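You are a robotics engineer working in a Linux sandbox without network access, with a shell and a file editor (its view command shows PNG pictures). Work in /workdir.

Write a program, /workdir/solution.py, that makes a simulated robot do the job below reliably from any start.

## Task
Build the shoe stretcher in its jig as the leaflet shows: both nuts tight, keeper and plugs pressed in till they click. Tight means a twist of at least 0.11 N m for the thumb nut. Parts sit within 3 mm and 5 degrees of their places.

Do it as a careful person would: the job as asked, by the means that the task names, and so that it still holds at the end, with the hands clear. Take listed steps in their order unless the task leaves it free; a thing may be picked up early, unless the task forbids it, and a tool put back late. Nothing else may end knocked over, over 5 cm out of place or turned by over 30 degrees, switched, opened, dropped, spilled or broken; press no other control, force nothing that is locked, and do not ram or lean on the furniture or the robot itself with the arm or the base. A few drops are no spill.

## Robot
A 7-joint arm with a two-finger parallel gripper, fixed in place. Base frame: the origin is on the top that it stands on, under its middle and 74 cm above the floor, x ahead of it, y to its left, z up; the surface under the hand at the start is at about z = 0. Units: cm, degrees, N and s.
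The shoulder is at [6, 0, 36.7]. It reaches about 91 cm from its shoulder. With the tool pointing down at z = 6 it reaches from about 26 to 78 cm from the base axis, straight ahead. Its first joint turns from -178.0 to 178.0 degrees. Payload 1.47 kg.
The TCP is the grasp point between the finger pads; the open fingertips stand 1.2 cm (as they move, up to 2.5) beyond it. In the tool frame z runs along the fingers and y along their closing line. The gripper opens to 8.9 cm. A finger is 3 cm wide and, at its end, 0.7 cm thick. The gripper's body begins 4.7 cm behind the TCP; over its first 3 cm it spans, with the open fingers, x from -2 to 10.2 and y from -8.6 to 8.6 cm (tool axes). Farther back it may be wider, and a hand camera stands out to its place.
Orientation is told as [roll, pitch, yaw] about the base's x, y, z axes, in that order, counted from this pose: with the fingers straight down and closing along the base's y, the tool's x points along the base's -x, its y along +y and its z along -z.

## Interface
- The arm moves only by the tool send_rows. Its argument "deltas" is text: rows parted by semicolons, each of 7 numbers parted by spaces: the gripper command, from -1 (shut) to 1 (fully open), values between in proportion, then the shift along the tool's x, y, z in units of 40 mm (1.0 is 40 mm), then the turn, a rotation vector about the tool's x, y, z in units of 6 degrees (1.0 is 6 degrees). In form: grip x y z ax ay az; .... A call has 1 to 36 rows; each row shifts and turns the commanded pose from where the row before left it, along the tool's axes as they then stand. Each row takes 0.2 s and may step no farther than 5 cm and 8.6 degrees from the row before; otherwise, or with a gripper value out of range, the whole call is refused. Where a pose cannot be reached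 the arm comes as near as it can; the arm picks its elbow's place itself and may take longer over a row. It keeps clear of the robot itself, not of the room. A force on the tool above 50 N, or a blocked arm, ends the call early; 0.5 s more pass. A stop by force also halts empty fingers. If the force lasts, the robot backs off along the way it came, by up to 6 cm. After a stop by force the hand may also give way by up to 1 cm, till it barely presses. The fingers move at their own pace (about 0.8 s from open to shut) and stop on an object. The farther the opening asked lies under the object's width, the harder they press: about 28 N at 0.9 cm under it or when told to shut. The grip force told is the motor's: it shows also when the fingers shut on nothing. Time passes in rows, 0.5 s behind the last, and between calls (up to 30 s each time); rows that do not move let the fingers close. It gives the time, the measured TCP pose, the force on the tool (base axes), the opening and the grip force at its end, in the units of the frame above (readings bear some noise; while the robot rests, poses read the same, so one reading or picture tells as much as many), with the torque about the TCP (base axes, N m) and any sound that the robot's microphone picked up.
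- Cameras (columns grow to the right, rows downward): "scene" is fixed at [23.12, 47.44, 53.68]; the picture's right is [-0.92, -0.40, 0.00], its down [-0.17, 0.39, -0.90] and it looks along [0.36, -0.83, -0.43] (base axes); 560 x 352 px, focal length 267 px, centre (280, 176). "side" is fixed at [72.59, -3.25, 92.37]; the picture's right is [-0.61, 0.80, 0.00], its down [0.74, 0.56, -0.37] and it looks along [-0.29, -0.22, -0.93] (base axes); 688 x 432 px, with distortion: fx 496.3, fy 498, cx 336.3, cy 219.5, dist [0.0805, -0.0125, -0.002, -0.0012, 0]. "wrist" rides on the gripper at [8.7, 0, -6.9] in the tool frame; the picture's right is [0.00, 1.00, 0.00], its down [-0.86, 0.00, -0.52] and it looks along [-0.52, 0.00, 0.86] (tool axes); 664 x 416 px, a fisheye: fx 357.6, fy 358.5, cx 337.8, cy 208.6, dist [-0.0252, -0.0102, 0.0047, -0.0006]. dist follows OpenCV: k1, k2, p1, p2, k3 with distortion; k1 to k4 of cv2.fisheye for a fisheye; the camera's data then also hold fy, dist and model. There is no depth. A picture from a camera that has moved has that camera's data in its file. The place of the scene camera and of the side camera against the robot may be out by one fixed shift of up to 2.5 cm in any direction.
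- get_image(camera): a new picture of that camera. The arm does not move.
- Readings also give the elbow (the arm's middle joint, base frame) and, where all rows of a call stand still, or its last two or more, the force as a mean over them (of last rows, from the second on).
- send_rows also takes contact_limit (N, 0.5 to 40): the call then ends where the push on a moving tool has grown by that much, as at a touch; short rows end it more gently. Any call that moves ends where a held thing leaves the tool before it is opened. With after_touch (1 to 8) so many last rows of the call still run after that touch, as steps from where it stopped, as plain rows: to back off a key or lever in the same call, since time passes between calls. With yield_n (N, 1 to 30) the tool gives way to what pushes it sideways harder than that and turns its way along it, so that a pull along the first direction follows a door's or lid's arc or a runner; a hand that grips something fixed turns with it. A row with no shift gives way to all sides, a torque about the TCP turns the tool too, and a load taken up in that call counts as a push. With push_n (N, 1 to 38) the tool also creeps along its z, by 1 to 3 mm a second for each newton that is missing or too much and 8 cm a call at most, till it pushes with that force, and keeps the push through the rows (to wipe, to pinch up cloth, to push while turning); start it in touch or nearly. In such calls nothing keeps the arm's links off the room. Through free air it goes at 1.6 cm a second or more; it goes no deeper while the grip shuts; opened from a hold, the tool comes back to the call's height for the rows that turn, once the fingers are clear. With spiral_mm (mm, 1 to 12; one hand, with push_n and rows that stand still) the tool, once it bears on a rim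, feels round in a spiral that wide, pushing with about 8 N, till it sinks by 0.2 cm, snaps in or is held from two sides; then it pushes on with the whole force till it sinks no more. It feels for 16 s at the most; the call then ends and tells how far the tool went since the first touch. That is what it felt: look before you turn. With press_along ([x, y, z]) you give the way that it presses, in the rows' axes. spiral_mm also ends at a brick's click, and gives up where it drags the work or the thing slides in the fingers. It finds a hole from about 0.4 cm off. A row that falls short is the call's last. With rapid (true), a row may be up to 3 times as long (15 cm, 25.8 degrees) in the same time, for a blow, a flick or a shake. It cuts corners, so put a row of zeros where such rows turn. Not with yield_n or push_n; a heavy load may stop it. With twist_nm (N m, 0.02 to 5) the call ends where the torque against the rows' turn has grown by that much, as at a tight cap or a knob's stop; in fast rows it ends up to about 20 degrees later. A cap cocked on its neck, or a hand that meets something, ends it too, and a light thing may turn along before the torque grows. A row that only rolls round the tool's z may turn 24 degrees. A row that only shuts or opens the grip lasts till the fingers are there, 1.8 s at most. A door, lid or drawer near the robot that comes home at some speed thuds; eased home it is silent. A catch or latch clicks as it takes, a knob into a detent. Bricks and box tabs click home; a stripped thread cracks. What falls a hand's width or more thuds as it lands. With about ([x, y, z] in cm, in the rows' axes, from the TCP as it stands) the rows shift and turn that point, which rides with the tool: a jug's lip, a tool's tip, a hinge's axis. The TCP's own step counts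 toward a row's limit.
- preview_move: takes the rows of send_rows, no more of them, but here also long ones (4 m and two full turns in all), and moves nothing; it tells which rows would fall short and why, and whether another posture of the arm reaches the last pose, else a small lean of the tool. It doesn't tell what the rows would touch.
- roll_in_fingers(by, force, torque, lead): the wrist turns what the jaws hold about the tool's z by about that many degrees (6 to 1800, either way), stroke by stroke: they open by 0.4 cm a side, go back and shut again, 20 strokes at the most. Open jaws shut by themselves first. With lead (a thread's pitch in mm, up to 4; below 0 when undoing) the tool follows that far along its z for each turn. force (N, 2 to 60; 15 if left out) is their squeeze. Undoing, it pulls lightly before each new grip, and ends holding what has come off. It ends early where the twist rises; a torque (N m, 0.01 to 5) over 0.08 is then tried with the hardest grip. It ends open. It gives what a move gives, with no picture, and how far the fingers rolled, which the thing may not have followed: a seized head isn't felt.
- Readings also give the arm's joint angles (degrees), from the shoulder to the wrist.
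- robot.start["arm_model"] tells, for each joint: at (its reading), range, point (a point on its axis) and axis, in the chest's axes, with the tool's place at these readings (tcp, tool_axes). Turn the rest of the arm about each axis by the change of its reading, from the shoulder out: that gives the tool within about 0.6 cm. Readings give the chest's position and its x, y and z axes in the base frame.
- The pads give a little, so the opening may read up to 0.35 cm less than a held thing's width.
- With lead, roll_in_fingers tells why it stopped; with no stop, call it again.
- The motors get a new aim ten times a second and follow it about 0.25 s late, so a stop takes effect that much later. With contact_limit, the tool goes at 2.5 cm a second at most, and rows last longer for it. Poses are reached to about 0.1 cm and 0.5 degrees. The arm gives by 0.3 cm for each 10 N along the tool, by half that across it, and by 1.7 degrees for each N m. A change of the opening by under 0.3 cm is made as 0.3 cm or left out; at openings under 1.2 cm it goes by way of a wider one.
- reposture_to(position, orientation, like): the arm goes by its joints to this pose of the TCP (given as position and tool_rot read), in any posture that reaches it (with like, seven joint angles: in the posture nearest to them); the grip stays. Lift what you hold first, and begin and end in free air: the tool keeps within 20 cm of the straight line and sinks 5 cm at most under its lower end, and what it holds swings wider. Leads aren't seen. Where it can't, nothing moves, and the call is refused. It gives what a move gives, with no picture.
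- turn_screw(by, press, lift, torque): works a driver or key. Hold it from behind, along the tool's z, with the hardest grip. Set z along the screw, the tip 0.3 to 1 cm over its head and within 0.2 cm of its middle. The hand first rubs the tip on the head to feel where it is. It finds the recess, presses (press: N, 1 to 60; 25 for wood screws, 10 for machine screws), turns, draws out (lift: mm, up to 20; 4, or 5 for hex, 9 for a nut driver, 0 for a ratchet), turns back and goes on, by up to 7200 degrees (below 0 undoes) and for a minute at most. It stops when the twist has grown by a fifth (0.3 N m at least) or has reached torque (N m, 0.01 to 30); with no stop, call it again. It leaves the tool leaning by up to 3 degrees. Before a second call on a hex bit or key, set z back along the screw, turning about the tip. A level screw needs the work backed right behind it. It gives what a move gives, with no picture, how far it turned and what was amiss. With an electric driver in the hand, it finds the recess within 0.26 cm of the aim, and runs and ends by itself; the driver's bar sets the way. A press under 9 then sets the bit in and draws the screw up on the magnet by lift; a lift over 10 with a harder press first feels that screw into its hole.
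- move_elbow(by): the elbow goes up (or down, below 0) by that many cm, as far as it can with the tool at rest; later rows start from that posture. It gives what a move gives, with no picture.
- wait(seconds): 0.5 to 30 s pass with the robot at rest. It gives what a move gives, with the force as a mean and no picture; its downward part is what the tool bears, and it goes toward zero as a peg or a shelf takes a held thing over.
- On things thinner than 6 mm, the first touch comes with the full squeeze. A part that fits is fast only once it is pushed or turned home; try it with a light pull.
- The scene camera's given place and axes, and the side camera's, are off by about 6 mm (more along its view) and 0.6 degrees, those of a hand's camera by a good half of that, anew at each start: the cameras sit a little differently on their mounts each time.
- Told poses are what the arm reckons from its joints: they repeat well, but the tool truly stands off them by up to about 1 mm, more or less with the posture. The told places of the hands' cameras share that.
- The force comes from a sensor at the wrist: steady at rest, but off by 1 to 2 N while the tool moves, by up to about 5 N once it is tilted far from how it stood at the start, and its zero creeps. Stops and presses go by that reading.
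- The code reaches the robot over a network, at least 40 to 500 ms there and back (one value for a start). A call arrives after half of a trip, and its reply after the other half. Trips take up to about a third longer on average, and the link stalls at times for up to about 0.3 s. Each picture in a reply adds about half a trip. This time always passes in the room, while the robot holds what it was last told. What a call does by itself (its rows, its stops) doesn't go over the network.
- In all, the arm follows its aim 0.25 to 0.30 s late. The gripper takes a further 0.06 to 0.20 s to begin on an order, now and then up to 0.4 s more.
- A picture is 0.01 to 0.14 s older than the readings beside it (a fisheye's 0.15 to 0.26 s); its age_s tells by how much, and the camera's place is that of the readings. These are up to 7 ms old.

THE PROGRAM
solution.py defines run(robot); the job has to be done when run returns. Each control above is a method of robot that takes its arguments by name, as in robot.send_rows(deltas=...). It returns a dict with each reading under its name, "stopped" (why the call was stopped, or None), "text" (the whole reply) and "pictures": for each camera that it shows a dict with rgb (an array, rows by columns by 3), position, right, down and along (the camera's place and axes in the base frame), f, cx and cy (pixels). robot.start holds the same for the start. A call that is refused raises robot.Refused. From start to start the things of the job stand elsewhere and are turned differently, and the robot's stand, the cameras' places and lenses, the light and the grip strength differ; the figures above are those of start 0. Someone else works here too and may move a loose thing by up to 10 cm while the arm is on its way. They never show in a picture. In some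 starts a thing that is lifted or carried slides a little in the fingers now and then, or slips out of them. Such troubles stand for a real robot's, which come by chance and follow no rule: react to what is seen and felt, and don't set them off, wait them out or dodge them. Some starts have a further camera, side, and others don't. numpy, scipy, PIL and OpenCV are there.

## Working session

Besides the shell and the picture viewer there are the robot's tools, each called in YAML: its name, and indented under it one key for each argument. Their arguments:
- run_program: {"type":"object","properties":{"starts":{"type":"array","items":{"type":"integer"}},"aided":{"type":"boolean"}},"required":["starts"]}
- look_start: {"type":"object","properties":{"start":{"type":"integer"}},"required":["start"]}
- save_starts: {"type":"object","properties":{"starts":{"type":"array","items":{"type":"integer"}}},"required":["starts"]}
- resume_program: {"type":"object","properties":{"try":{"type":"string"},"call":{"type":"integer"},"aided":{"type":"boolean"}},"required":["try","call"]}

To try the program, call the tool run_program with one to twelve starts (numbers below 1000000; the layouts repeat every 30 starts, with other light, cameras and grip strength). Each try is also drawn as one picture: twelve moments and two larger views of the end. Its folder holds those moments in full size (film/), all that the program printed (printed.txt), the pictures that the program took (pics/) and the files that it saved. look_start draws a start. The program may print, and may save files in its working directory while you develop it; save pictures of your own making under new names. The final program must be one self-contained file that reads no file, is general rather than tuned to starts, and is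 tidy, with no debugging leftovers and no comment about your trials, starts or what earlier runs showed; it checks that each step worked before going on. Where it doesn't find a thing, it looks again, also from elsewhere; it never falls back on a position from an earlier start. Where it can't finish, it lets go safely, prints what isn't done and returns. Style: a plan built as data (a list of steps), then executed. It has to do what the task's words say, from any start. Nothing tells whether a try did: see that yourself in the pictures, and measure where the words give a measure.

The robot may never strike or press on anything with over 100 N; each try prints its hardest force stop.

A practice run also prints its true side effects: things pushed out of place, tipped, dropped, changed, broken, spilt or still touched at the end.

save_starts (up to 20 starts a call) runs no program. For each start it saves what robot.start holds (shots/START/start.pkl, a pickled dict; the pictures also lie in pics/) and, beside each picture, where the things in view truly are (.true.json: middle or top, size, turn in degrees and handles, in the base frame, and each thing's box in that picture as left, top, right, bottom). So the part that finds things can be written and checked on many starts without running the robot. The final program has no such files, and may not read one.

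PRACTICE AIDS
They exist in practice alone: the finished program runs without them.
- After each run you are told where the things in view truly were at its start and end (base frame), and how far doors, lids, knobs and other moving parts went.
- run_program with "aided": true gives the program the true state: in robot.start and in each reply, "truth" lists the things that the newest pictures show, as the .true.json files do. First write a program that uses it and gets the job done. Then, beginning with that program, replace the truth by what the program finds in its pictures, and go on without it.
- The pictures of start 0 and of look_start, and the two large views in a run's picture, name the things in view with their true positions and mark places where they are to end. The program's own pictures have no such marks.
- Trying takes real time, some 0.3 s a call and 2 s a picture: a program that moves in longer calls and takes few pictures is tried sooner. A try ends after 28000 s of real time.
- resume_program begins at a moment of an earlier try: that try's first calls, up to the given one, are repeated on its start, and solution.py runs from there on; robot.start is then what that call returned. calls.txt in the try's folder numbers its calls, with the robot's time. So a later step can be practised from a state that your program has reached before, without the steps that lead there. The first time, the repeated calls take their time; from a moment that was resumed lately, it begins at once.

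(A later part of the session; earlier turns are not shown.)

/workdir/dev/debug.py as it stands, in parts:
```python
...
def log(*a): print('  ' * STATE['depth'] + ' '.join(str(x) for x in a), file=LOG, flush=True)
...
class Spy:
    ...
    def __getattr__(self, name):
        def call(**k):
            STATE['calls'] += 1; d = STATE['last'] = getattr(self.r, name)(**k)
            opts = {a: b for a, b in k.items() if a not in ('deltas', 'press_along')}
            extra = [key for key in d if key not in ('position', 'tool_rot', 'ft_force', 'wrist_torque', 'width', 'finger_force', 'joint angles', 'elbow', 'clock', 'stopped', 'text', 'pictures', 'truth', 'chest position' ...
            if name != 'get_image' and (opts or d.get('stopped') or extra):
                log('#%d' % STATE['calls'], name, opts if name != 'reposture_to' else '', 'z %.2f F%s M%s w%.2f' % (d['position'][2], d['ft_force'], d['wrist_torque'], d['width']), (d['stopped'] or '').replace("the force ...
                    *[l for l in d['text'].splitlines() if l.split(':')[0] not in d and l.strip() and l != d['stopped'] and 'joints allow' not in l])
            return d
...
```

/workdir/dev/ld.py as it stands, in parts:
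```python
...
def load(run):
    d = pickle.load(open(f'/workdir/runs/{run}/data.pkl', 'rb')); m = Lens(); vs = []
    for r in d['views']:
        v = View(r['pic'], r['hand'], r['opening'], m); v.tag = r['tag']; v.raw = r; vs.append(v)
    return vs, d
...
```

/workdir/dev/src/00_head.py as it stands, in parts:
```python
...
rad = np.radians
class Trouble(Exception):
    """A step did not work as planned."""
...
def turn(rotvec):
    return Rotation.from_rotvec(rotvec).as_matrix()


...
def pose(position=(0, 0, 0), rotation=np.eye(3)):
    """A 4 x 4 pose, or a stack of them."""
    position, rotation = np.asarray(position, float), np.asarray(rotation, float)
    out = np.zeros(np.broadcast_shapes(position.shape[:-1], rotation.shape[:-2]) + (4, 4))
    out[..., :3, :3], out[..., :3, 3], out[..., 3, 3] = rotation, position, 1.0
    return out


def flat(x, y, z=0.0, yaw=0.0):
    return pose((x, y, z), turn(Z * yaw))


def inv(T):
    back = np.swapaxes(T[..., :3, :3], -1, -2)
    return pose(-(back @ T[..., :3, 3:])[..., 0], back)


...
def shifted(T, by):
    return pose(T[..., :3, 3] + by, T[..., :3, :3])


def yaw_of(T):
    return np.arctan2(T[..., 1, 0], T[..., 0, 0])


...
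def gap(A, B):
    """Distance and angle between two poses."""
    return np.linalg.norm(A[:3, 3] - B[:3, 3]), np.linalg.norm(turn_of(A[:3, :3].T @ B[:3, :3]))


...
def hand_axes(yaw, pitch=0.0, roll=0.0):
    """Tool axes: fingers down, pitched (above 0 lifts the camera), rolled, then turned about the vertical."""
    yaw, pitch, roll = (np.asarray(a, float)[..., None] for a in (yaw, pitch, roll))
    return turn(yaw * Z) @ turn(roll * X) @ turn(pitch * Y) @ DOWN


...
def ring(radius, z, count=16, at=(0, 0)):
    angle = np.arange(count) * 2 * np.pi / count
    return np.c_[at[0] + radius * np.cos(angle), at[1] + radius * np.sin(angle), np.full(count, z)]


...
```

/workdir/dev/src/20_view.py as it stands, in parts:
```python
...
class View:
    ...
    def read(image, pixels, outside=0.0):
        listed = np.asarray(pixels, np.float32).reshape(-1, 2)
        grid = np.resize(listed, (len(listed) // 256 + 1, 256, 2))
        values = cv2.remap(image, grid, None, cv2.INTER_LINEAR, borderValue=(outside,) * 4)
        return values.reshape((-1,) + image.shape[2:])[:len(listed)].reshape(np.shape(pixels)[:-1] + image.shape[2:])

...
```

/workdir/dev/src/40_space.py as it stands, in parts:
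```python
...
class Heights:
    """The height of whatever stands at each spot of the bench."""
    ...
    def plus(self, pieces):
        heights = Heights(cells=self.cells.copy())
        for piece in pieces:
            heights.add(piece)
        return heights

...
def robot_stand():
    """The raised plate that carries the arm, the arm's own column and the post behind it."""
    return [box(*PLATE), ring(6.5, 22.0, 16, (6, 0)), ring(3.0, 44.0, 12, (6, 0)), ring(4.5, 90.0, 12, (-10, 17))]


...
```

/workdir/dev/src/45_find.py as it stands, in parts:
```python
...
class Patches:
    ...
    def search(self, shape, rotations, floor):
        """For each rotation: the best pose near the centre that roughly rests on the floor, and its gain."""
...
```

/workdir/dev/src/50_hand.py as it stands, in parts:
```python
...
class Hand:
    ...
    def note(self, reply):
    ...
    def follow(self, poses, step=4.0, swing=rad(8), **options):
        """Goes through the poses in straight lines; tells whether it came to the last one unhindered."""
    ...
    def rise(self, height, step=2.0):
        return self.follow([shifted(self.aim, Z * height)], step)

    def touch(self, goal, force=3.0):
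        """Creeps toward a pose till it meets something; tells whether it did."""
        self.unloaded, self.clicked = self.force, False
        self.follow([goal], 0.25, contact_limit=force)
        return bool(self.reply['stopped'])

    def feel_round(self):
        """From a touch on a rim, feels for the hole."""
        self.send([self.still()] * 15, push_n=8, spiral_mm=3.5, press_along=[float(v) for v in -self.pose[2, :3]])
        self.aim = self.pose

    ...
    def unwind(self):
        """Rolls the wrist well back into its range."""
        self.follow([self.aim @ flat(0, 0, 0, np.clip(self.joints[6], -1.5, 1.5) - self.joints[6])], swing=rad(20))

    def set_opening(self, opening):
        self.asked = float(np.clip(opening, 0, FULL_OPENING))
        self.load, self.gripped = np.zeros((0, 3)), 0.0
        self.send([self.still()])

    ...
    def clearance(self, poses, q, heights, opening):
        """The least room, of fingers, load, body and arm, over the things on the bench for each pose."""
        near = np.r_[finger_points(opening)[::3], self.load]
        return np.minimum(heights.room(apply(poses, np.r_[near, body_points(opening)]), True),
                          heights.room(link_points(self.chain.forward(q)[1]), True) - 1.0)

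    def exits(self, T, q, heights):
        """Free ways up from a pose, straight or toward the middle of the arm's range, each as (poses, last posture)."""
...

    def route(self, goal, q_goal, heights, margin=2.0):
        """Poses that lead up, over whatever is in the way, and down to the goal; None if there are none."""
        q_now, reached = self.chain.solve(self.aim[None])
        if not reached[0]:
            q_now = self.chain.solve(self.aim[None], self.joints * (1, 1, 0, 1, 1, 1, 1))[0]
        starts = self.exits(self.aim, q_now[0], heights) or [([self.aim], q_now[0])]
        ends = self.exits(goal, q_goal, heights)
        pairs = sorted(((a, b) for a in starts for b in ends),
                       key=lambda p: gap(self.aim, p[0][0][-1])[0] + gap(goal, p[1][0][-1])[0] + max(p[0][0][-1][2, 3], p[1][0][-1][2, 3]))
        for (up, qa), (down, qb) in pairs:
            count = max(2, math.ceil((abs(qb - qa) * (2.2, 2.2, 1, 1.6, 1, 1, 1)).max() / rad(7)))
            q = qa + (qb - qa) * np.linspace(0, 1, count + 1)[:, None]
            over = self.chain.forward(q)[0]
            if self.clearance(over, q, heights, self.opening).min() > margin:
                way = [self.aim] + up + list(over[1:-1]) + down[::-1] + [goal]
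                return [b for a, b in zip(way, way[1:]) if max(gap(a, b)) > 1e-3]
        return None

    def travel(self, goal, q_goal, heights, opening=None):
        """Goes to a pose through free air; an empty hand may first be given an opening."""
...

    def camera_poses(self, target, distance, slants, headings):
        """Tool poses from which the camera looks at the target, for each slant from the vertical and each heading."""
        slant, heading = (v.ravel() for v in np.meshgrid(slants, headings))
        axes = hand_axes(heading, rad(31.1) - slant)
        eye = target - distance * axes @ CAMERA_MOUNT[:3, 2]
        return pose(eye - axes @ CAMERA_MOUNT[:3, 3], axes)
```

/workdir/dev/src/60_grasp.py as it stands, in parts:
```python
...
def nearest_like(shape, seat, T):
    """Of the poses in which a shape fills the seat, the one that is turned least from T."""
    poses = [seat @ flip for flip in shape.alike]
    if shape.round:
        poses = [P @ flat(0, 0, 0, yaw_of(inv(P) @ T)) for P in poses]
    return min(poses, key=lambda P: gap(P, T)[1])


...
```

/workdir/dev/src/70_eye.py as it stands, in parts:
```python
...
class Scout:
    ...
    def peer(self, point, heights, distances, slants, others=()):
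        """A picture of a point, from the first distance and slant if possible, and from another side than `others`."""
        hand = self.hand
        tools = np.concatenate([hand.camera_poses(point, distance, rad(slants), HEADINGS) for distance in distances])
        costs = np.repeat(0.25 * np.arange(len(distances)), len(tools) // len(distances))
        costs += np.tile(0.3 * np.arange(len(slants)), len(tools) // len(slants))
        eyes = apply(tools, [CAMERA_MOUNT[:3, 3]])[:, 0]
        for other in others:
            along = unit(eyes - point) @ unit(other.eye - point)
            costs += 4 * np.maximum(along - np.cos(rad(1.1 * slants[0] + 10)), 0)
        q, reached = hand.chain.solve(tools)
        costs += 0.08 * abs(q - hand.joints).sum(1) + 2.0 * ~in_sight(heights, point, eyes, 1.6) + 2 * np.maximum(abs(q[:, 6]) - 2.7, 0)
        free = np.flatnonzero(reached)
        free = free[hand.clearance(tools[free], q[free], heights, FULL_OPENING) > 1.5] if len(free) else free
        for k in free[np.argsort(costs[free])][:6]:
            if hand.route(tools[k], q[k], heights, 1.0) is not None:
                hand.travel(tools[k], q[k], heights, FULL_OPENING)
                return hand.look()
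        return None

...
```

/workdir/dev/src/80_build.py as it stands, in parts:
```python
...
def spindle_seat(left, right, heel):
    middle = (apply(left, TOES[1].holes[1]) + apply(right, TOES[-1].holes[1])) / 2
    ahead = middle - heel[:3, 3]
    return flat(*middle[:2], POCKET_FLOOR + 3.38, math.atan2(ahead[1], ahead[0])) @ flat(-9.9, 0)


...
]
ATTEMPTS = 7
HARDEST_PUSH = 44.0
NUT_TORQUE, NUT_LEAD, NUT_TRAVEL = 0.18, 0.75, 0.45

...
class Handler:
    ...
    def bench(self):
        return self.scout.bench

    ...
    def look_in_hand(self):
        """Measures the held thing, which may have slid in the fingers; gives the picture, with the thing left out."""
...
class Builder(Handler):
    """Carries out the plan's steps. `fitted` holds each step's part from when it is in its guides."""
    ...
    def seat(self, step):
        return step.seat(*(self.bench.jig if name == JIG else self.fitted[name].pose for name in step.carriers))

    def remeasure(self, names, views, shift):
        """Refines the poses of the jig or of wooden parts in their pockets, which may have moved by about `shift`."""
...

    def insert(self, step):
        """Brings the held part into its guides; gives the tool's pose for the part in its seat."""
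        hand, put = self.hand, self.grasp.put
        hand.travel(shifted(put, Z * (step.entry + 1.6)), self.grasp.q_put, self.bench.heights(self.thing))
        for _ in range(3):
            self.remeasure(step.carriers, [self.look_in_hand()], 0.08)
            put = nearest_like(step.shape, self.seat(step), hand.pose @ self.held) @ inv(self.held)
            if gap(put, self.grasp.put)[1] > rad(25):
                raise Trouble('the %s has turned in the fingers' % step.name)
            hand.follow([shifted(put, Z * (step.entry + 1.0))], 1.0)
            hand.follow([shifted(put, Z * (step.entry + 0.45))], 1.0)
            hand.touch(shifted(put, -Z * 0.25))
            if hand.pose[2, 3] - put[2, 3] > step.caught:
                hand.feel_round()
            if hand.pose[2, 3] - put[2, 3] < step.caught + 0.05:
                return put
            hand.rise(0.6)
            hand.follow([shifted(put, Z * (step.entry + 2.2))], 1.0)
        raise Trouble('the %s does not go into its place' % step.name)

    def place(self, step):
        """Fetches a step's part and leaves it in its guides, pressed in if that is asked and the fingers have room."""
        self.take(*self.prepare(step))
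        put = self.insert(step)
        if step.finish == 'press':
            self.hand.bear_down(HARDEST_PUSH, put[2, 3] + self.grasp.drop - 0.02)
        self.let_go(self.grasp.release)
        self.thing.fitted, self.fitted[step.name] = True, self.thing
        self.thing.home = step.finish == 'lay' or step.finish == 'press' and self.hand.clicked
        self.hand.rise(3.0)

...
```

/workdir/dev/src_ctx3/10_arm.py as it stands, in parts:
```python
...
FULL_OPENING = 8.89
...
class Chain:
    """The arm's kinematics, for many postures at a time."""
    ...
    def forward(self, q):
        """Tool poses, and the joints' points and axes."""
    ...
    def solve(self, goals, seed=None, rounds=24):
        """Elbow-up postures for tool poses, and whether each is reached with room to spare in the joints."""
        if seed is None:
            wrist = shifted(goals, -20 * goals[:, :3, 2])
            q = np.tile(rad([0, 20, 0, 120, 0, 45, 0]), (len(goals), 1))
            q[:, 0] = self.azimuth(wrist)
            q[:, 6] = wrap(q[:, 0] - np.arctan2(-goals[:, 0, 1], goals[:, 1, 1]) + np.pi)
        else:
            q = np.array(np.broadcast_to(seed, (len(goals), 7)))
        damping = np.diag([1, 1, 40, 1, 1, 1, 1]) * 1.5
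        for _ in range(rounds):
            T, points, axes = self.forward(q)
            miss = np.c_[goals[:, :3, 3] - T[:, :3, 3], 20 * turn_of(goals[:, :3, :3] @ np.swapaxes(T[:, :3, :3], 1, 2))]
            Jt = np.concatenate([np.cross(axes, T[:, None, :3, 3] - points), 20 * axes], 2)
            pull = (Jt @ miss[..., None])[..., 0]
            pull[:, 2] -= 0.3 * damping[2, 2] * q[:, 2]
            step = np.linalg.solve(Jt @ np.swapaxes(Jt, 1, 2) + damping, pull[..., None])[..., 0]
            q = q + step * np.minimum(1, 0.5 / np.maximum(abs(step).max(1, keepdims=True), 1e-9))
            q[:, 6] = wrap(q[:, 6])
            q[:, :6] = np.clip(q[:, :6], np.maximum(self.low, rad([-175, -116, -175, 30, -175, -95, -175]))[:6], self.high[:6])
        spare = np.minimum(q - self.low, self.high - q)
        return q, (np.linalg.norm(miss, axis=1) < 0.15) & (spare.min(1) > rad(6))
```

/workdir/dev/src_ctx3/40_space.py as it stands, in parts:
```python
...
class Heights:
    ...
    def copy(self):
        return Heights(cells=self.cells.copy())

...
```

View /workdir/dev/o.png

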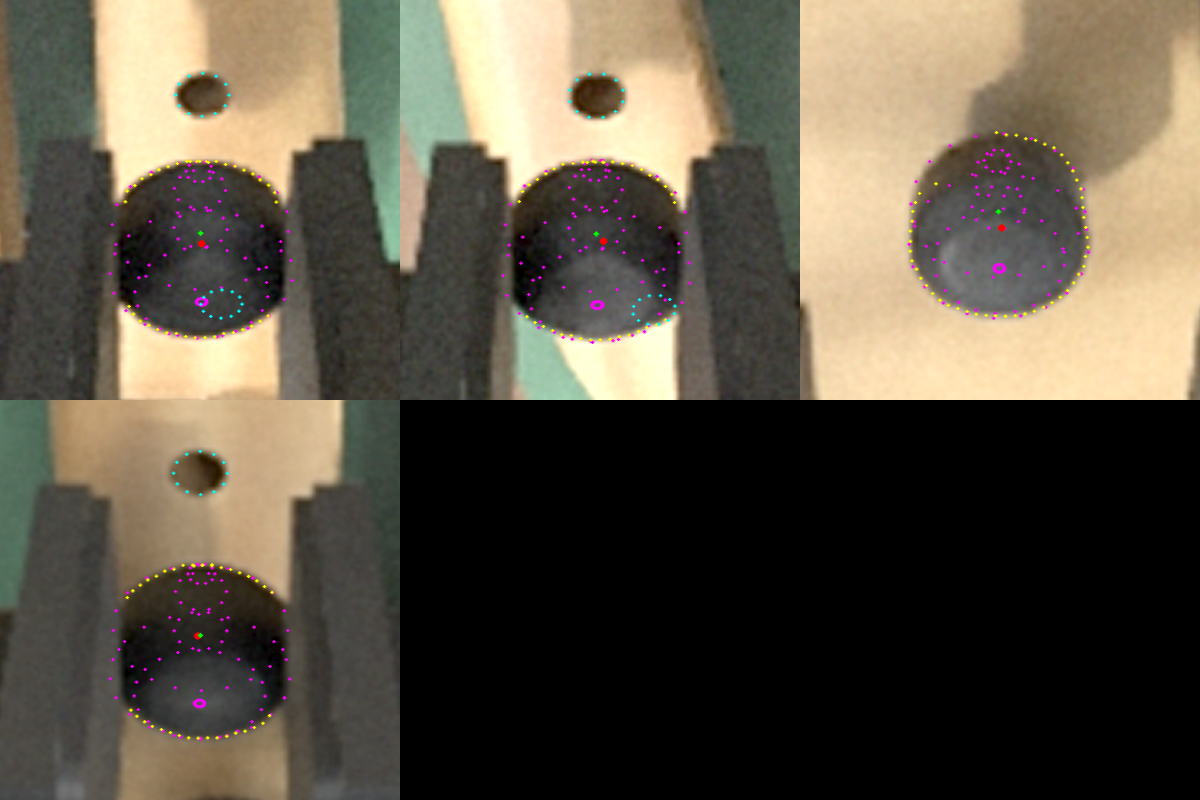

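```bash
cd /workdir/dev; cat > x_prev.py <<'EOF'


def main(robot):
    b = Builder(robot); hand = b.hand; rng = np.random.default_rng(0); out = []
    q0 = rad([[0, 10, 0, 120, 0, 50, 0]]); T0 = hand.chain.forward(q0)[0][0]
    hand.rise(6); hand.travel(T0, q0[0], Heights(5.0))
    stand = Heights().plus(robot_stand())
    while len(out) < 170:
        az, r, z = rng.uniform(-2.2, 2.2), rng.uniform(8, 28), rng.uniform(4, 50)
        T = pose((6 + r * np.cos(az), r * np.sin(az), z), hand_axes(az + np.pi + rng.uniform(-2.6, 2.6), rad(rng.uniform(-30, 35)), rad(rng.normal() * 5)))
        q, ok = hand.chain.solve(T[None])
        if not ok[0] or hand.clearance(T[None], q, stand, FULL_OPENING)[0] < 0.5: continue
        mid = q0[0].copy(); mid[[0, 6]] = q[0, [0, 6]]
        qs = np.r_[q0[0] + (mid - q0[0]) * np.linspace(0, 1, 9)[1:, None], mid + (q[0] - mid) * np.linspace(0, 1, 21)[1:, None]]
        Ts = hand.chain.forward(qs)[0]
        rows = hand.rows(Ts, 100, 3)
        try: d = robot.r.preview_move(deltas='; '.join(' '.join('%.5f' % v for v in row) for row in rows))
        except robot.Refused as e: log('refused', e); out.append(None); continue
        if len(out) < 3: log({k: v for k, v in d.items() if k not in ('pictures', 'truth')})
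        out.append((qs, d['text']))
    DATA['prev'] = out
EOF
./mk x_prev.py
```

```text
(no output)
```

run_program:
  starts: [4]

```text
start 4: the program ran to its end; ended at 65 s after 173 calls; force stops 0; side effects: none; picture: runs/018_start4/film.png
truly, at the start (base frame, cm): toe half middle [6.3, 36.7, 2.2], turned 84.0 degrees; toe half middle [-3.3, 29.5, 2.2], turned 64.0 degrees; heel block middle [58.9, 21.0, 2.3], turned -105.0 degrees; spreader spindle middle [36.6, 16.9, 2.3], turned -126.0 degrees; toe link middle [45.8, 39.3, 1.9], turned 3.0 degrees; brass keeper middle [31.1, 38.0, 1.7], turned -18.0 degrees; thumb nut middle [57.2, 27.0, 0.5], turned 173.0 degrees; bunion plug middle [41.0, 43.0, 1.8], turned 152.0 degrees; bunion plug middle [48.5, 26.7, 1.0], turned 130.0 degrees; thumb nut middle [42.1, 39.0, 1.3], turned 148.0 degrees; bunion plug middle [35.3, 33.7, 1.8], turned -14.0 degrees; bunion plug middle [24.8, 38.0, 1.8], turned 19.0 degrees; sanding sleeve middle [67.8, 27.5, 2.5], turned 0.0 degrees; parts board middle [37.0, 38.6, 1.3], turned 3.0 degrees; brass spacer middle [66.0, 36.5, 0.7], turned 0.0 degrees; rubber drum middle [76.5, 25.5, 2.5], turned 0.0 degrees
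truly, at the end (base frame, cm): toe half middle [6.3, 36.7, 2.2], turned 84.0 degrees; toe half middle [-3.3, 29.5, 2.2], turned 64.0 degrees; heel block middle [58.9, 21.0, 2.3], turned -105.0 degrees; spreader spindle middle [36.6, 16.9, 2.3], turned -126.0 degrees; toe link middle [45.8, 39.3, 1.9], turned 3.0 degrees; brass keeper middle [31.1, 38.0, 1.7], turned -18.0 degrees; thumb nut middle [57.2, 27.0, 0.5], turned 173.0 degrees; bunion plug middle [41.0, 43.0, 1.8], turned 152.0 degrees; bunion plug middle [48.5, 26.7, 1.0], turned 130.0 degrees; thumb nut middle [42.1, 39.0, 1.3], turned 148.0 degrees; bunion plug middle [35.3, 33.7, 1.8], turned -14.0 degrees; bunion plug middle [24.8, 38.0, 1.8], turned 19.0 degrees; sanding sleeve middle [67.8, 27.5, 2.5], turned 0.0 degrees; rubber drum middle [76.5, 25.5, 2.5], turned 0.0 degrees; brass spacer middle [66.0, 36.5, 0.7], turned 0.0 degrees
```

```bash
cd /workdir/dev; head -c 900 ../runs/018_start4/log.txt; cat > t_prev.py <<'EOF'
from ld import *
import re, collections
d=pickle.load(open('../runs/018_start4/data.pkl','rb')); ch=Chain(d['arm'])
P=[p for p in d['prev'] if p]; print(collections.Counter(re.sub(r'[-\d.]+','N',t)[:150] for q,t in P).most_common(5))
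ok=[];bad=[]
for qs,t in P:
    m=re.search(r"rows? (\d+)[^;]*?robot's body",t)
    if m: bad.append(qs[int(m.group(1))-1]); ok.append(qs[int(m.group(1))-2])
    elif 'short' not in t or 'no row' in t.lower(): ok.append(qs[-1])
ok,bad=np.array(ok),np.array(bad); print(len(ok),len(bad)); pickle.dump((ok,bad),open('prev.pkl','wb'))
for q in bad[:25]:
    T,p,a=ch.forward(q[None]); T=T[0]; print(np.degrees(q).round(), T[:3,3].round(), 'r%.0f'%np.hypot(T[0,3]-6,T[1,3]))
EOF
python t_prev.py
```

```text
#3 reposture_to  z 23.89 F[-0.1, 0.0, -0.3] M[-0.02, -0.02, -0.01] w8.89  
{'stopped': None, 'text': 'every row is in reach', 'every row is in reach': ''}
{'stopped': None, 'text': 'every row is in reach', 'every row is in reach': ''}
{'stopped': None, 'text': 'every row is in reach', 'every row is in reach': ''}
end calls 3 views 0 clock 10 cpu 3
[('every row is in reach', 164), ("would fall short: row N, N, N, N, N, N, N, N, N, N (row N: the arm would meet the robot's body; short by N cm and N degrees; another posture of the ar", 1), ("would fall short: row N, N, N, N, N, N, N (row N: the arm would meet the robot's body; short by N cm and N degrees; no clear posture reaches the last ", 1), ("would fall short: row N (row N: the arm would meet the robot's body; short by N cm and N degrees; no clear posture reaches the last pose from here; it", 1), ("would fall short: row N, N, N, N, N, N, N, N (row N: the arm would meet the robot's body; short by N cm and N degrees; another posture of the arm reac", 1)]
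170 6
[112. -41.  -0. 135.   0.  81. 131.] [-5. 27. 43.] r29
[106. -38.  -0. 138.   3.  95.  -5.] [-1. 21. 39.] r22
[ -5. -61.  -0. 147.   5. 117.  21.] [14.  1. 40.] r8
[118. -46.   0. 132. -17.  96. 102.] [ 2. 24. 47.] r24
[ -0. -72.  -0. 153.   7. 110.  18.] [15.  3. 38.] r10
[ -13.  -73.    0.  157.   -1.  100. -102.] [18. -3. 37.] r13
```

```bash
cd /workdir/dev; cat > ed.py <<'EOF'
def sub(path, old, new):
    path = '/workdir/dev/' + (path if '.py' in path else __import__('glob').glob('/workdir/dev/src/%s*' % path)[0][13:])
    s = open(path).read(); assert s.count(old) == 1, (path, s.count(old), old); open(path, 'w').write(s.replace(old, new))
def cut(path, a, b, new):
    path = '/workdir/dev/' + (path if '.py' in path else __import__('glob').glob('/workdir/dev/src/%s*' % path)[0][13:])
    s = open(path).read(); i = s.index(a); j = s.index(b, i) if b else len(s); open(path, 'w').write(s[:i] + new + s[j:])
EOF
python - <<'EOF'
from ed import *
sub('10', "& (spare.min(1) > rad(6))", "& (spare.min(1) > rad(6)) & (q[:, 1] > rad(-18))")
sub('70', "+ 2 * np.maximum(abs(q[:, 6]) - 2.7, 0)", "+ 2 * np.maximum(abs(q[:, 6]) - 2.5, 0)\n        costs += 2 * np.maximum(-q[:, 1], 0)")
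cut('50', "    def route(", "    def camera_poses", '''    def usual_posture(self):
        """The elbow-up posture for the present pose."""
        q, reached = self.chain.solve(self.aim[None])
        return (q if reached[0] else self.chain.solve(self.aim[None], self.joints * (1, 1, 0, 1, 1, 1, 1))[0])[0]

    def route(self, goal, q_goal, heights, margin=2.0):
        """Poses that lead up, over whatever is in the way, and down to the goal; None if there are none."""
        q_now = self.usual_posture()
        starts = self.exits(self.aim, q_now, heights) or [([self.aim], q_now)]
        ends = self.exits(goal, q_goal, heights)
        pairs = sorted(((a, b) for a in starts for b in ends),
                       key=lambda p: gap(self.aim, p[0][0][-1])[0] + gap(goal, p[1][0][-1])[0] + max(p[0][0][-1][2, 3], p[1][0][-1][2, 3]))
        for (up, qa), (down, qb) in pairs:
            count = max(2, math.ceil((abs(qb - qa) * (2.2, 2.2, 1, 1.6, 1, 1, 1)).max() / rad(7)))
            q = qa + (qb - qa) * np.linspace(0, 1, count + 1)[:, None]
            over = self.chain.forward(q)[0]
            if self.clearance(over, q, heights, self.opening).min() > margin:
                way = [self.aim] + up + list(over[1:-1]) + down[::-1] + [goal]
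                return [b for a, b in zip(way, way[1:]) if max(gap(a, b)) > 1e-3]
        return None

    def travel(self, goal, q_goal, heights, opening=None):
        """Goes to a pose through free air; an empty hand may be given an opening on the way."""
        self.straighten(heights, rad(45 if self.gripped else 28))
        if opening is not None and abs(opening - self.asked) > 0.05:
            self.set_opening(opening)
        for _ in range(3):
            way = self.route(goal, q_goal, heights)
            if way is None:
                way = self.route(goal, q_goal, heights, 0.5)
            if way is None:
                raise Trouble('no free way for the hand')
            if not way or self.follow(way):
                return
            if self.reply['stopped']:
                raise Trouble('stopped on the way: %s' % self.reply['stopped'])
            self.rise(5.0)
            self.unwind()
            self.straighten(heights, 0.0)
        raise Trouble('the hand does not come to its place')

    def straighten(self, heights, astray):
        """Takes an arm that has gone astray by this angle out into free air, and there back to the elbow-up posture."""
        q = self.usual_posture()
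        if abs(q - self.joints).max() < astray:
            return
        for way, last in sorted(self.exits(self.aim, q, heights), key=lambda out: gap(self.aim, out[0][-1])[0]):
            if last[1] > rad(-8) and self.clearance(way[-1][None], last[None], heights, self.opening)[0] > 7 and self.follow(way):
                with suppress(self.robot.Refused):
                    self.note(self.robot.reposture_to(position=self.reply['position'], orientation=self.reply['tool_rot'],
                                                      like=[float(a) for a in np.degrees(last)]))
                    self.aim = self.pose
                return

''')
sub('50', '''    def touch(self, goal, force=3.0):''', '''    def touch(self, goal, force=3.0, step=0.25):''')
sub('50', "self.follow([goal], 0.25, contact_limit=force)", "self.follow([goal], step, contact_limit=force)")
cut('80', "    def insert(", "    def place(", '''    def tap_in(self, step, put):
        """Sets a small part down at one spot after another round its place till it sinks; tells whether it did."""
        hand, heights = self.hand, []

        def tap(offset):
            hand.follow([shifted(put, offset + Z * (max(heights) + 0.3 if heights else step.entry + 0.4))], 0.5)
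            hand.touch(shifted(put, offset - Z * 0.25), step=0.15)
            heights.append(hand.pose[2, 3] - put[2, 3])
            return heights[-1] < max(step.caught, max(heights) - 0.75 * (step.entry - step.caught) + 0.0 * min(heights))

        for offset in TAPS @ turn(Z * yaw_of(put)).T:
            if tap(offset):
                return True
            if hand.pose[2, 3] - put[2, 3] > step.entry + 0.5:
                break
        return False

    def insert(self, step):
        """Brings the held part into its guides; gives the tool's pose for the part in its seat."""
        hand, put = self.hand, self.grasp.put
        hand.travel(shifted(put, Z * (step.entry + 1.6)), self.grasp.q_put, self.bench.heights(self.thing))
        for _ in range(3):
            self.remeasure(step.carriers, [self.look_in_hand()], 0.08)
            put = nearest_like(step.shape, self.seat(step), hand.pose @ self.held) @ inv(self.held)
            if gap(put, self.grasp.put)[1] > rad(25):
                raise Trouble('the %s has turned in the fingers' % step.name)
            hand.follow([shifted(put, Z * (step.entry + 1.0))], 1.0)
            if (self.slide_in if step.shape.size > 3.5 else self.tap_in)(step, put):
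                return put
            hand.rise(0.6)
            hand.follow([shifted(put, Z * (step.entry + 2.2))], 1.0)
        raise Trouble('the %s does not go into its place' % step.name)

''')
cut('80', "    def tap_in(", "    def insert(", '''    def slide_in(self, step, put):
        """Lowers a big part, and feels round with it if it stops short; tells whether it is in its guides."""
        hand = self.hand
        hand.follow([shifted(put, Z * (step.entry + 0.45))], 1.0)
        hand.touch(shifted(put, -Z * 0.25))
        if hand.pose[2, 3] - put[2, 3] > step.caught:
            hand.feel_round()
        return hand.pose[2, 3] - put[2, 3] < step.caught + 0.05

    def tap_in(self, step, put):
        """Sets a small part down at one spot after another round its place; tells whether it sank into its guides."""
        hand, heights, spots = self.hand, [], shifted(put, TAPS @ turn(Z * yaw_of(put)).T)

        def tap(spot):
            if heights:
                hand.rise(max(heights) + 0.15 - heights[-1])
            hand.follow([shifted(spot, Z * (max(heights, default=step.entry) + 0.4))], 0.5)
            hand.touch(shifted(spot, -Z * 0.25), step=0.15)
            heights.append(hand.pose[2, 3] - put[2, 3])

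        for spot in spots:
            tap(spot)
            sunk = max(step.caught, max(heights) - (step.entry - step.caught) * 0.8)
            if min(heights) < sunk <= heights[-1]:
                tap(spots[np.argmin(heights)])
                return heights[-1] < sunk + 0.04
            if heights[-1] < sunk or heights[-1] > step.entry + 0.5:
                break
        return heights[-1] < sunk

''')
sub('80', "ATTEMPTS = 7\n", "ATTEMPTS = 7\nTAPS = np.r_[[np.zeros(3)], ring(0.15, 0, 6)[[0, 3, 1, 4, 2, 5]], ring(0.29, 0, 10)[[0, 5, 1, 6, 4, 9, 2, 7, 3, 8]]]\n")
sub('80', "flat(-9.9, 0)", "flat(-9.97, 0)")
sub('debug.py', "'z %.2f F%s M%s w%.2f' % (d['position'][2],", "'p%s q%s F%s M%s w%.2f' % (d['position'], np.int32(d['joint angles']),")
EOF
sed -i 's/z \[-0-9.\]\* F/p[^]]*] q[^]]*] F/' lg; ./mk
```

```text
(no output)
```

run_program:
  starts: [4,5,0,1]
  aided: true

```text
start 4: the program ran to its end; ended at 4619 s after 2323 calls; force stops 0; side effects: none; picture: runs/019_start4/film.png
truly, at the start (base frame, cm): toe half middle [6.3, 36.7, 2.2], turned 84.0 degrees; toe half middle [-3.3, 29.5, 2.2], turned 64.0 degrees; heel block middle [58.9, 21.0, 2.3], turned -105.0 degrees; spreader spindle middle [36.6, 16.9, 2.3], turned -126.0 degrees; toe link middle [45.8, 39.3, 1.9], turned 3.0 degrees; brass keeper middle [31.1, 38.0, 1.7], turned -18.0 degrees; thumb nut middle [57.2, 27.0, 0.5], turned 173.0 degrees; bunion plug middle [41.0, 43.0, 1.8], turned 152.0 degrees; bunion plug middle [48.5, 26.7, 1.0], turned 130.0 degrees; thumb nut middle [42.1, 39.0, 1.3], turned 148.0 degrees; bunion plug middle [35.3, 33.7, 1.8], turned -14.0 degrees; bunion plug middle [24.8, 38.0, 1.8], turned 19.0 degrees; sanding sleeve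 middle [67.8, 27.5, 2.5], turned 0.0 degrees; parts board middle [37.0, 38.6, 1.3], turned 3.0 degrees; brass spacer middle [66.0, 36.5, 0.7], turned 0.0 degrees; rubber drum middle [76.5, 25.5, 2.5], turned 0.0 degrees
truly, at the end (base frame, cm): toe half middle [35.8, 21.9, 3.4], turned 0.0 degrees; toe half middle [35.8, 27.2, 3.4], turned 0.0 degrees; heel block middle [16.1, 24.5, 3.5], turned 1.0 degrees; spreader spindle middle [19.3, 24.5, 4.6], turned 0.0 degrees; toe link middle [41.4, 24.6, 4.2], turned 1.0 degrees; brass keeper middle [17.0, 24.5, 5.8], turned 2.0 degrees; thumb nut middle [41.4, 22.3, 4.9], turned 161.0 degrees; bunion plug middle [32.8, 22.4, 5.5], turned 140.0 degrees; bunion plug middle [32.8, 26.8, 5.6], turned 144.0 degrees; thumb nut middle [41.4, 26.7, 4.9], turned 132.0 degrees; bunion plug middle [56.6, 22.5, 1.0], turned -54.0 degrees; bunion plug middle [5.8, 49.7, 1.0], turned -90.0 degrees; leaflet middle [35.3, 59.2, 13.3], turned 0.0 degrees; parts board middle [37.0, 38.6, 1.3], turned 3.0 degrees
Stopped: a part slipped out of the fingers. Not done: left front plug, right front plug.

start 5: the program ran to its end; ended at 2889 s after 1338 calls; force stops 0; side effects: none; picture: runs/019_start5/film.png
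truly, at the start (base frame, cm): toe half middle [25.4, 3.0, 2.2], turned 3.0 degrees; toe half middle [29.4, 14.0, 2.2], turned 16.0 degrees; heel block middle [26.6, -43.8, 2.3], turned 94.0 degrees; spreader spindle middle [34.9, -22.3, 3.0], turned -91.0 degrees; toe link middle [38.2, -39.0, 1.9], turned -91.0 degrees; brass keeper middle [41.5, -54.6, 0.9], turned -148.0 degrees; thumb nut middle [18.2, -40.3, 0.5], turned 16.0 degrees; bunion plug middle [44.9, 3.9, 1.0], turned -109.0 degrees; bunion plug middle [26.9, -21.4, 2.2], turned 0.0 degrees; thumb nut middle [14.7, -23.0, 0.5], turned 60.0 degrees; bunion plug middle [25.7, -31.0, 2.2], turned -4.0 degrees; bunion plug middle [41.2, -42.6, 1.8], turned -41.0 degrees; leaflet middle [57.9, -25.6, 13.3], turned -88.0 degrees; parts board middle [38.0, -30.2, 1.3], turned -91.0 degrees; brass spacer middle [36.5, -56.0, 0.7], turned -90.0 degrees; sanding sleeve middle [27.5, -57.8, 2.5], turned -90.0 degrees
truly, at the end (base frame, cm): toe half middle [21.9, -25.8, 3.4], turned -90.0 degrees; toe half middle [27.2, -25.8, 3.4], turned -90.0 degrees; heel block middle [24.5, -6.3, 3.5], turned -90.0 degrees; spreader spindle middle [24.5, -9.3, 4.6], turned -90.0 degrees; toe link middle [24.5, -31.4, 4.2], turned -89.0 degrees; brass keeper middle [24.5, -7.2, 5.8], turned -90.0 degrees; thumb nut middle [26.7, -31.4, 4.9], turned 20.0 degrees; bunion plug middle [26.8, -22.8, 5.6], turned -167.0 degrees; bunion plug middle [10.1, -48.8, 1.0], turned -42.0 degrees; thumb nut middle [22.4, -31.4, 4.9], turned 49.0 degrees; bunion plug middle [18.1, -52.4, 1.0], turned 64.0 degrees; bunion plug middle [22.4, -22.8, 5.5], turned -46.0 degrees; sanding sleeve middle [27.5, -57.8, 2.5], turned -90.0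 degrees; rubber drum middle [25.5, -66.5, 2.5], turned -90.0 degrees; brass spacer middle [36.5, -56.0, 0.7], turned -90.0 degrees; knurled nut middle [35.5, -63.0, 0.7], turned -90.0 degrees
Stopped: the left front plug cannot be got at. Not done: left front plug, right front plug.

start 0: the program ran to its end; ended at 167 s after 92 calls; force stops 8, the hardest at 86 N; side effects: none; picture: runs/019_start0/film.png
truly, at the start (base frame, cm): toe half middle [68.7, -32.9, 2.2], turned -95.0 degrees; toe half middle [76.0, -25.1, 2.2], turned -87.0 degrees; heel block middle [26.5, -14.4, 2.3], turned 136.0 degrees; spreader spindle middle [46.6, -16.2, 2.0], turned -100.0 degrees; toe link middle [32.6, -40.4, 1.9], turned -179.0 degrees; brass keeper middle [29.8, -46.4, 1.7], turned -102.0 degrees; thumb nut middle [42.0, -32.4, 0.9], turned -178.0 degrees; bunion plug middle [43.7, -46.6, 1.8], turned 84.0 degrees; bunion plug middle [59.4, -39.1, 1.8], turned 23.0 degrees; thumb nut middle [24.7, -27.5, 0.5], turned -50.0 degrees; bunion plug middle [48.4, -40.8, 1.8], turned -124.0 degrees; bunion plug middle [20.9, -31.0, 1.0], turned 96.0 degrees; parts board middle [41.3, -40.0, 1.3], turned -179.0 degrees; leaflet middle [48.2, -59.5, 13.3], turned -179.0 degrees
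truly, at the end (base frame, cm): toe half middle [68.7, -32.9, 2.2], turned -95.0 degrees; toe half middle [13.4, -61.8, 2.2], turned 150.0 degrees; heel block middle [26.5, -14.4, 2.3], turned 136.0 degrees; spreader spindle middle [40.9, -5.5, 1.5], turned -150.0 degrees; toe link middle [32.6, -40.4, 1.9], turned -179.0 degrees; brass keeper middle [29.8, -46.4, 1.7], turned -102.0 degrees; thumb nut middle [42.0, -32.4, 0.9], turned -178.0 degrees; bunion plug middle [43.7, -46.6, 1.8], turned 84.0 degrees; bunion plug middle [59.4, -39.1, 1.8], turned 23.0 degrees; thumb nut middle [24.7, -27.5, 0.5], turned -50.0 degrees; bunion plug middle [48.4, -40.8, 1.8], turned -124.0 degrees; bunion plug middle [20.9, -31.0, 1.0], turned 96.0 degrees; knurled nut middle [3.5, -43.0, 0.7], turned 180.0 degrees; leaflet middle [48.2, -59.5, 13.3], turned -179.0 degrees; brass spacer middle [9.0, -36.5, 0.7], turned 180.0 degrees; leaflet middle [-20.0, -58.9, 13.3], turned 180.0 degrees
Stopped: stopped on the way: stopped in row 3: the force on the tool passed its limit at 50 N (the readings are from after the stop); the commanded pose is now the measured one. Not done: left toe half, right toe half, heel block, spindle, keeper, toe link, left nut, right nut, left instep plug, right instep plug, left front plug, right front plug.

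start 1: the program ran to its end; ended at 1138 s after 451 calls; force stops 0; side effects: none; picture: runs/019_start1/film.png
truly, at the start (base frame, cm): toe half middle [10.6, 37.9, 2.2], turned 87.0 degrees; toe half middle [0.5, 34.8, 2.2], turned 85.0 degrees; heel block middle [51.6, 6.3, 2.3], turned -107.0 degrees; spreader spindle middle [32.3, 36.5, 3.0], turned 0.0 degrees; toe link middle [49.0, 40.0, 1.9], turned 0.0 degrees; brass keeper middle [66.4, 27.5, 0.9], turned -19.0 degrees; thumb nut middle [35.7, 14.9, 0.5], turned -46.0 degrees; bunion plug middle [34.1, 22.2, 2.2], turned 140.0 degrees; bunion plug middle [18.1, 42.0, 1.0], turned 44.0 degrees; thumb nut middle [61.8, 18.4, 0.5], turned -162.0 degrees; bunion plug middle [44.5, 47.0, 1.0], turned 102.0 degrees; bunion plug middle [60.0, 47.4, 1.0], turned -73.0 degrees; parts board middle [40.3, 39.7, 1.3], turned 0.0 degrees
truly, at the end (base frame, cm): toe half middle [40.8, 21.7, 3.4], turned 0.0 degrees; toe half middle [40.8, 27.1, 3.4], turned 0.0 degrees; heel block middle [21.2, 24.5, 3.5], turned 0.0 degrees; spreader spindle middle [24.3, 24.5, 4.6], turned -1.0 degrees; toe link middle [46.3, 24.5, 4.2], turned 0.0 degrees; brass keeper middle [22.1, 24.5, 5.8], turned 0.0 degrees; thumb nut middle [46.3, 26.7, 4.9], turned -45.0 degrees; bunion plug middle [37.7, 26.6, 5.6], turned 140.0 degrees; bunion plug middle [37.7, 22.2, 5.6], turned 1.0 degrees; thumb nut middle [46.3, 22.2, 4.9], turned -165.0 degrees; bunion plug middle [42.8, 21.8, 4.2], turned 169.0 degrees; bunion plug middle [42.9, 27.1, 4.2], turned -1.0 degrees; parts board middle [40.3, 39.7, 1.3], turned 0.0 degrees; sanding sleeve middle [72.8, 27.5, 2.5], turned 0.0 degrees; brass spacer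 middle [71.0, 36.5, 0.7], turned 0.0 degrees; leaflet middle [33.4, 59.8, 13.3], turned 0.0 degrees
The shoe stretcher is built.
```

```bash
cd /workdir; wc -l dev/src/*.py; ls runs | tail -20
```

```text
   108 dev/src/00_head.py
    65 dev/src/10_arm.py
   170 dev/src/20_view.py
    98 dev/src/30_jig.py
   140 dev/src/35_shapes.py
   104 dev/src/40_space.py
   386 dev/src/45_find.py
   192 dev/src/50_hand.py
   123 dev/src/55_bench.py
   162 dev/src/60_grasp.py
   122 dev/src/70_eye.py
   385 dev/src/80_build.py
  2055 total
013_start20
013_start24
013_start27
013_start28
013_start3
013_start6
013_start8
014_start4
014_start5
015_start4
015_start5
016_start4
016_start5
017_start4
017_start5
018_start4
019_start0
019_start1
019_start4
019_start5
```

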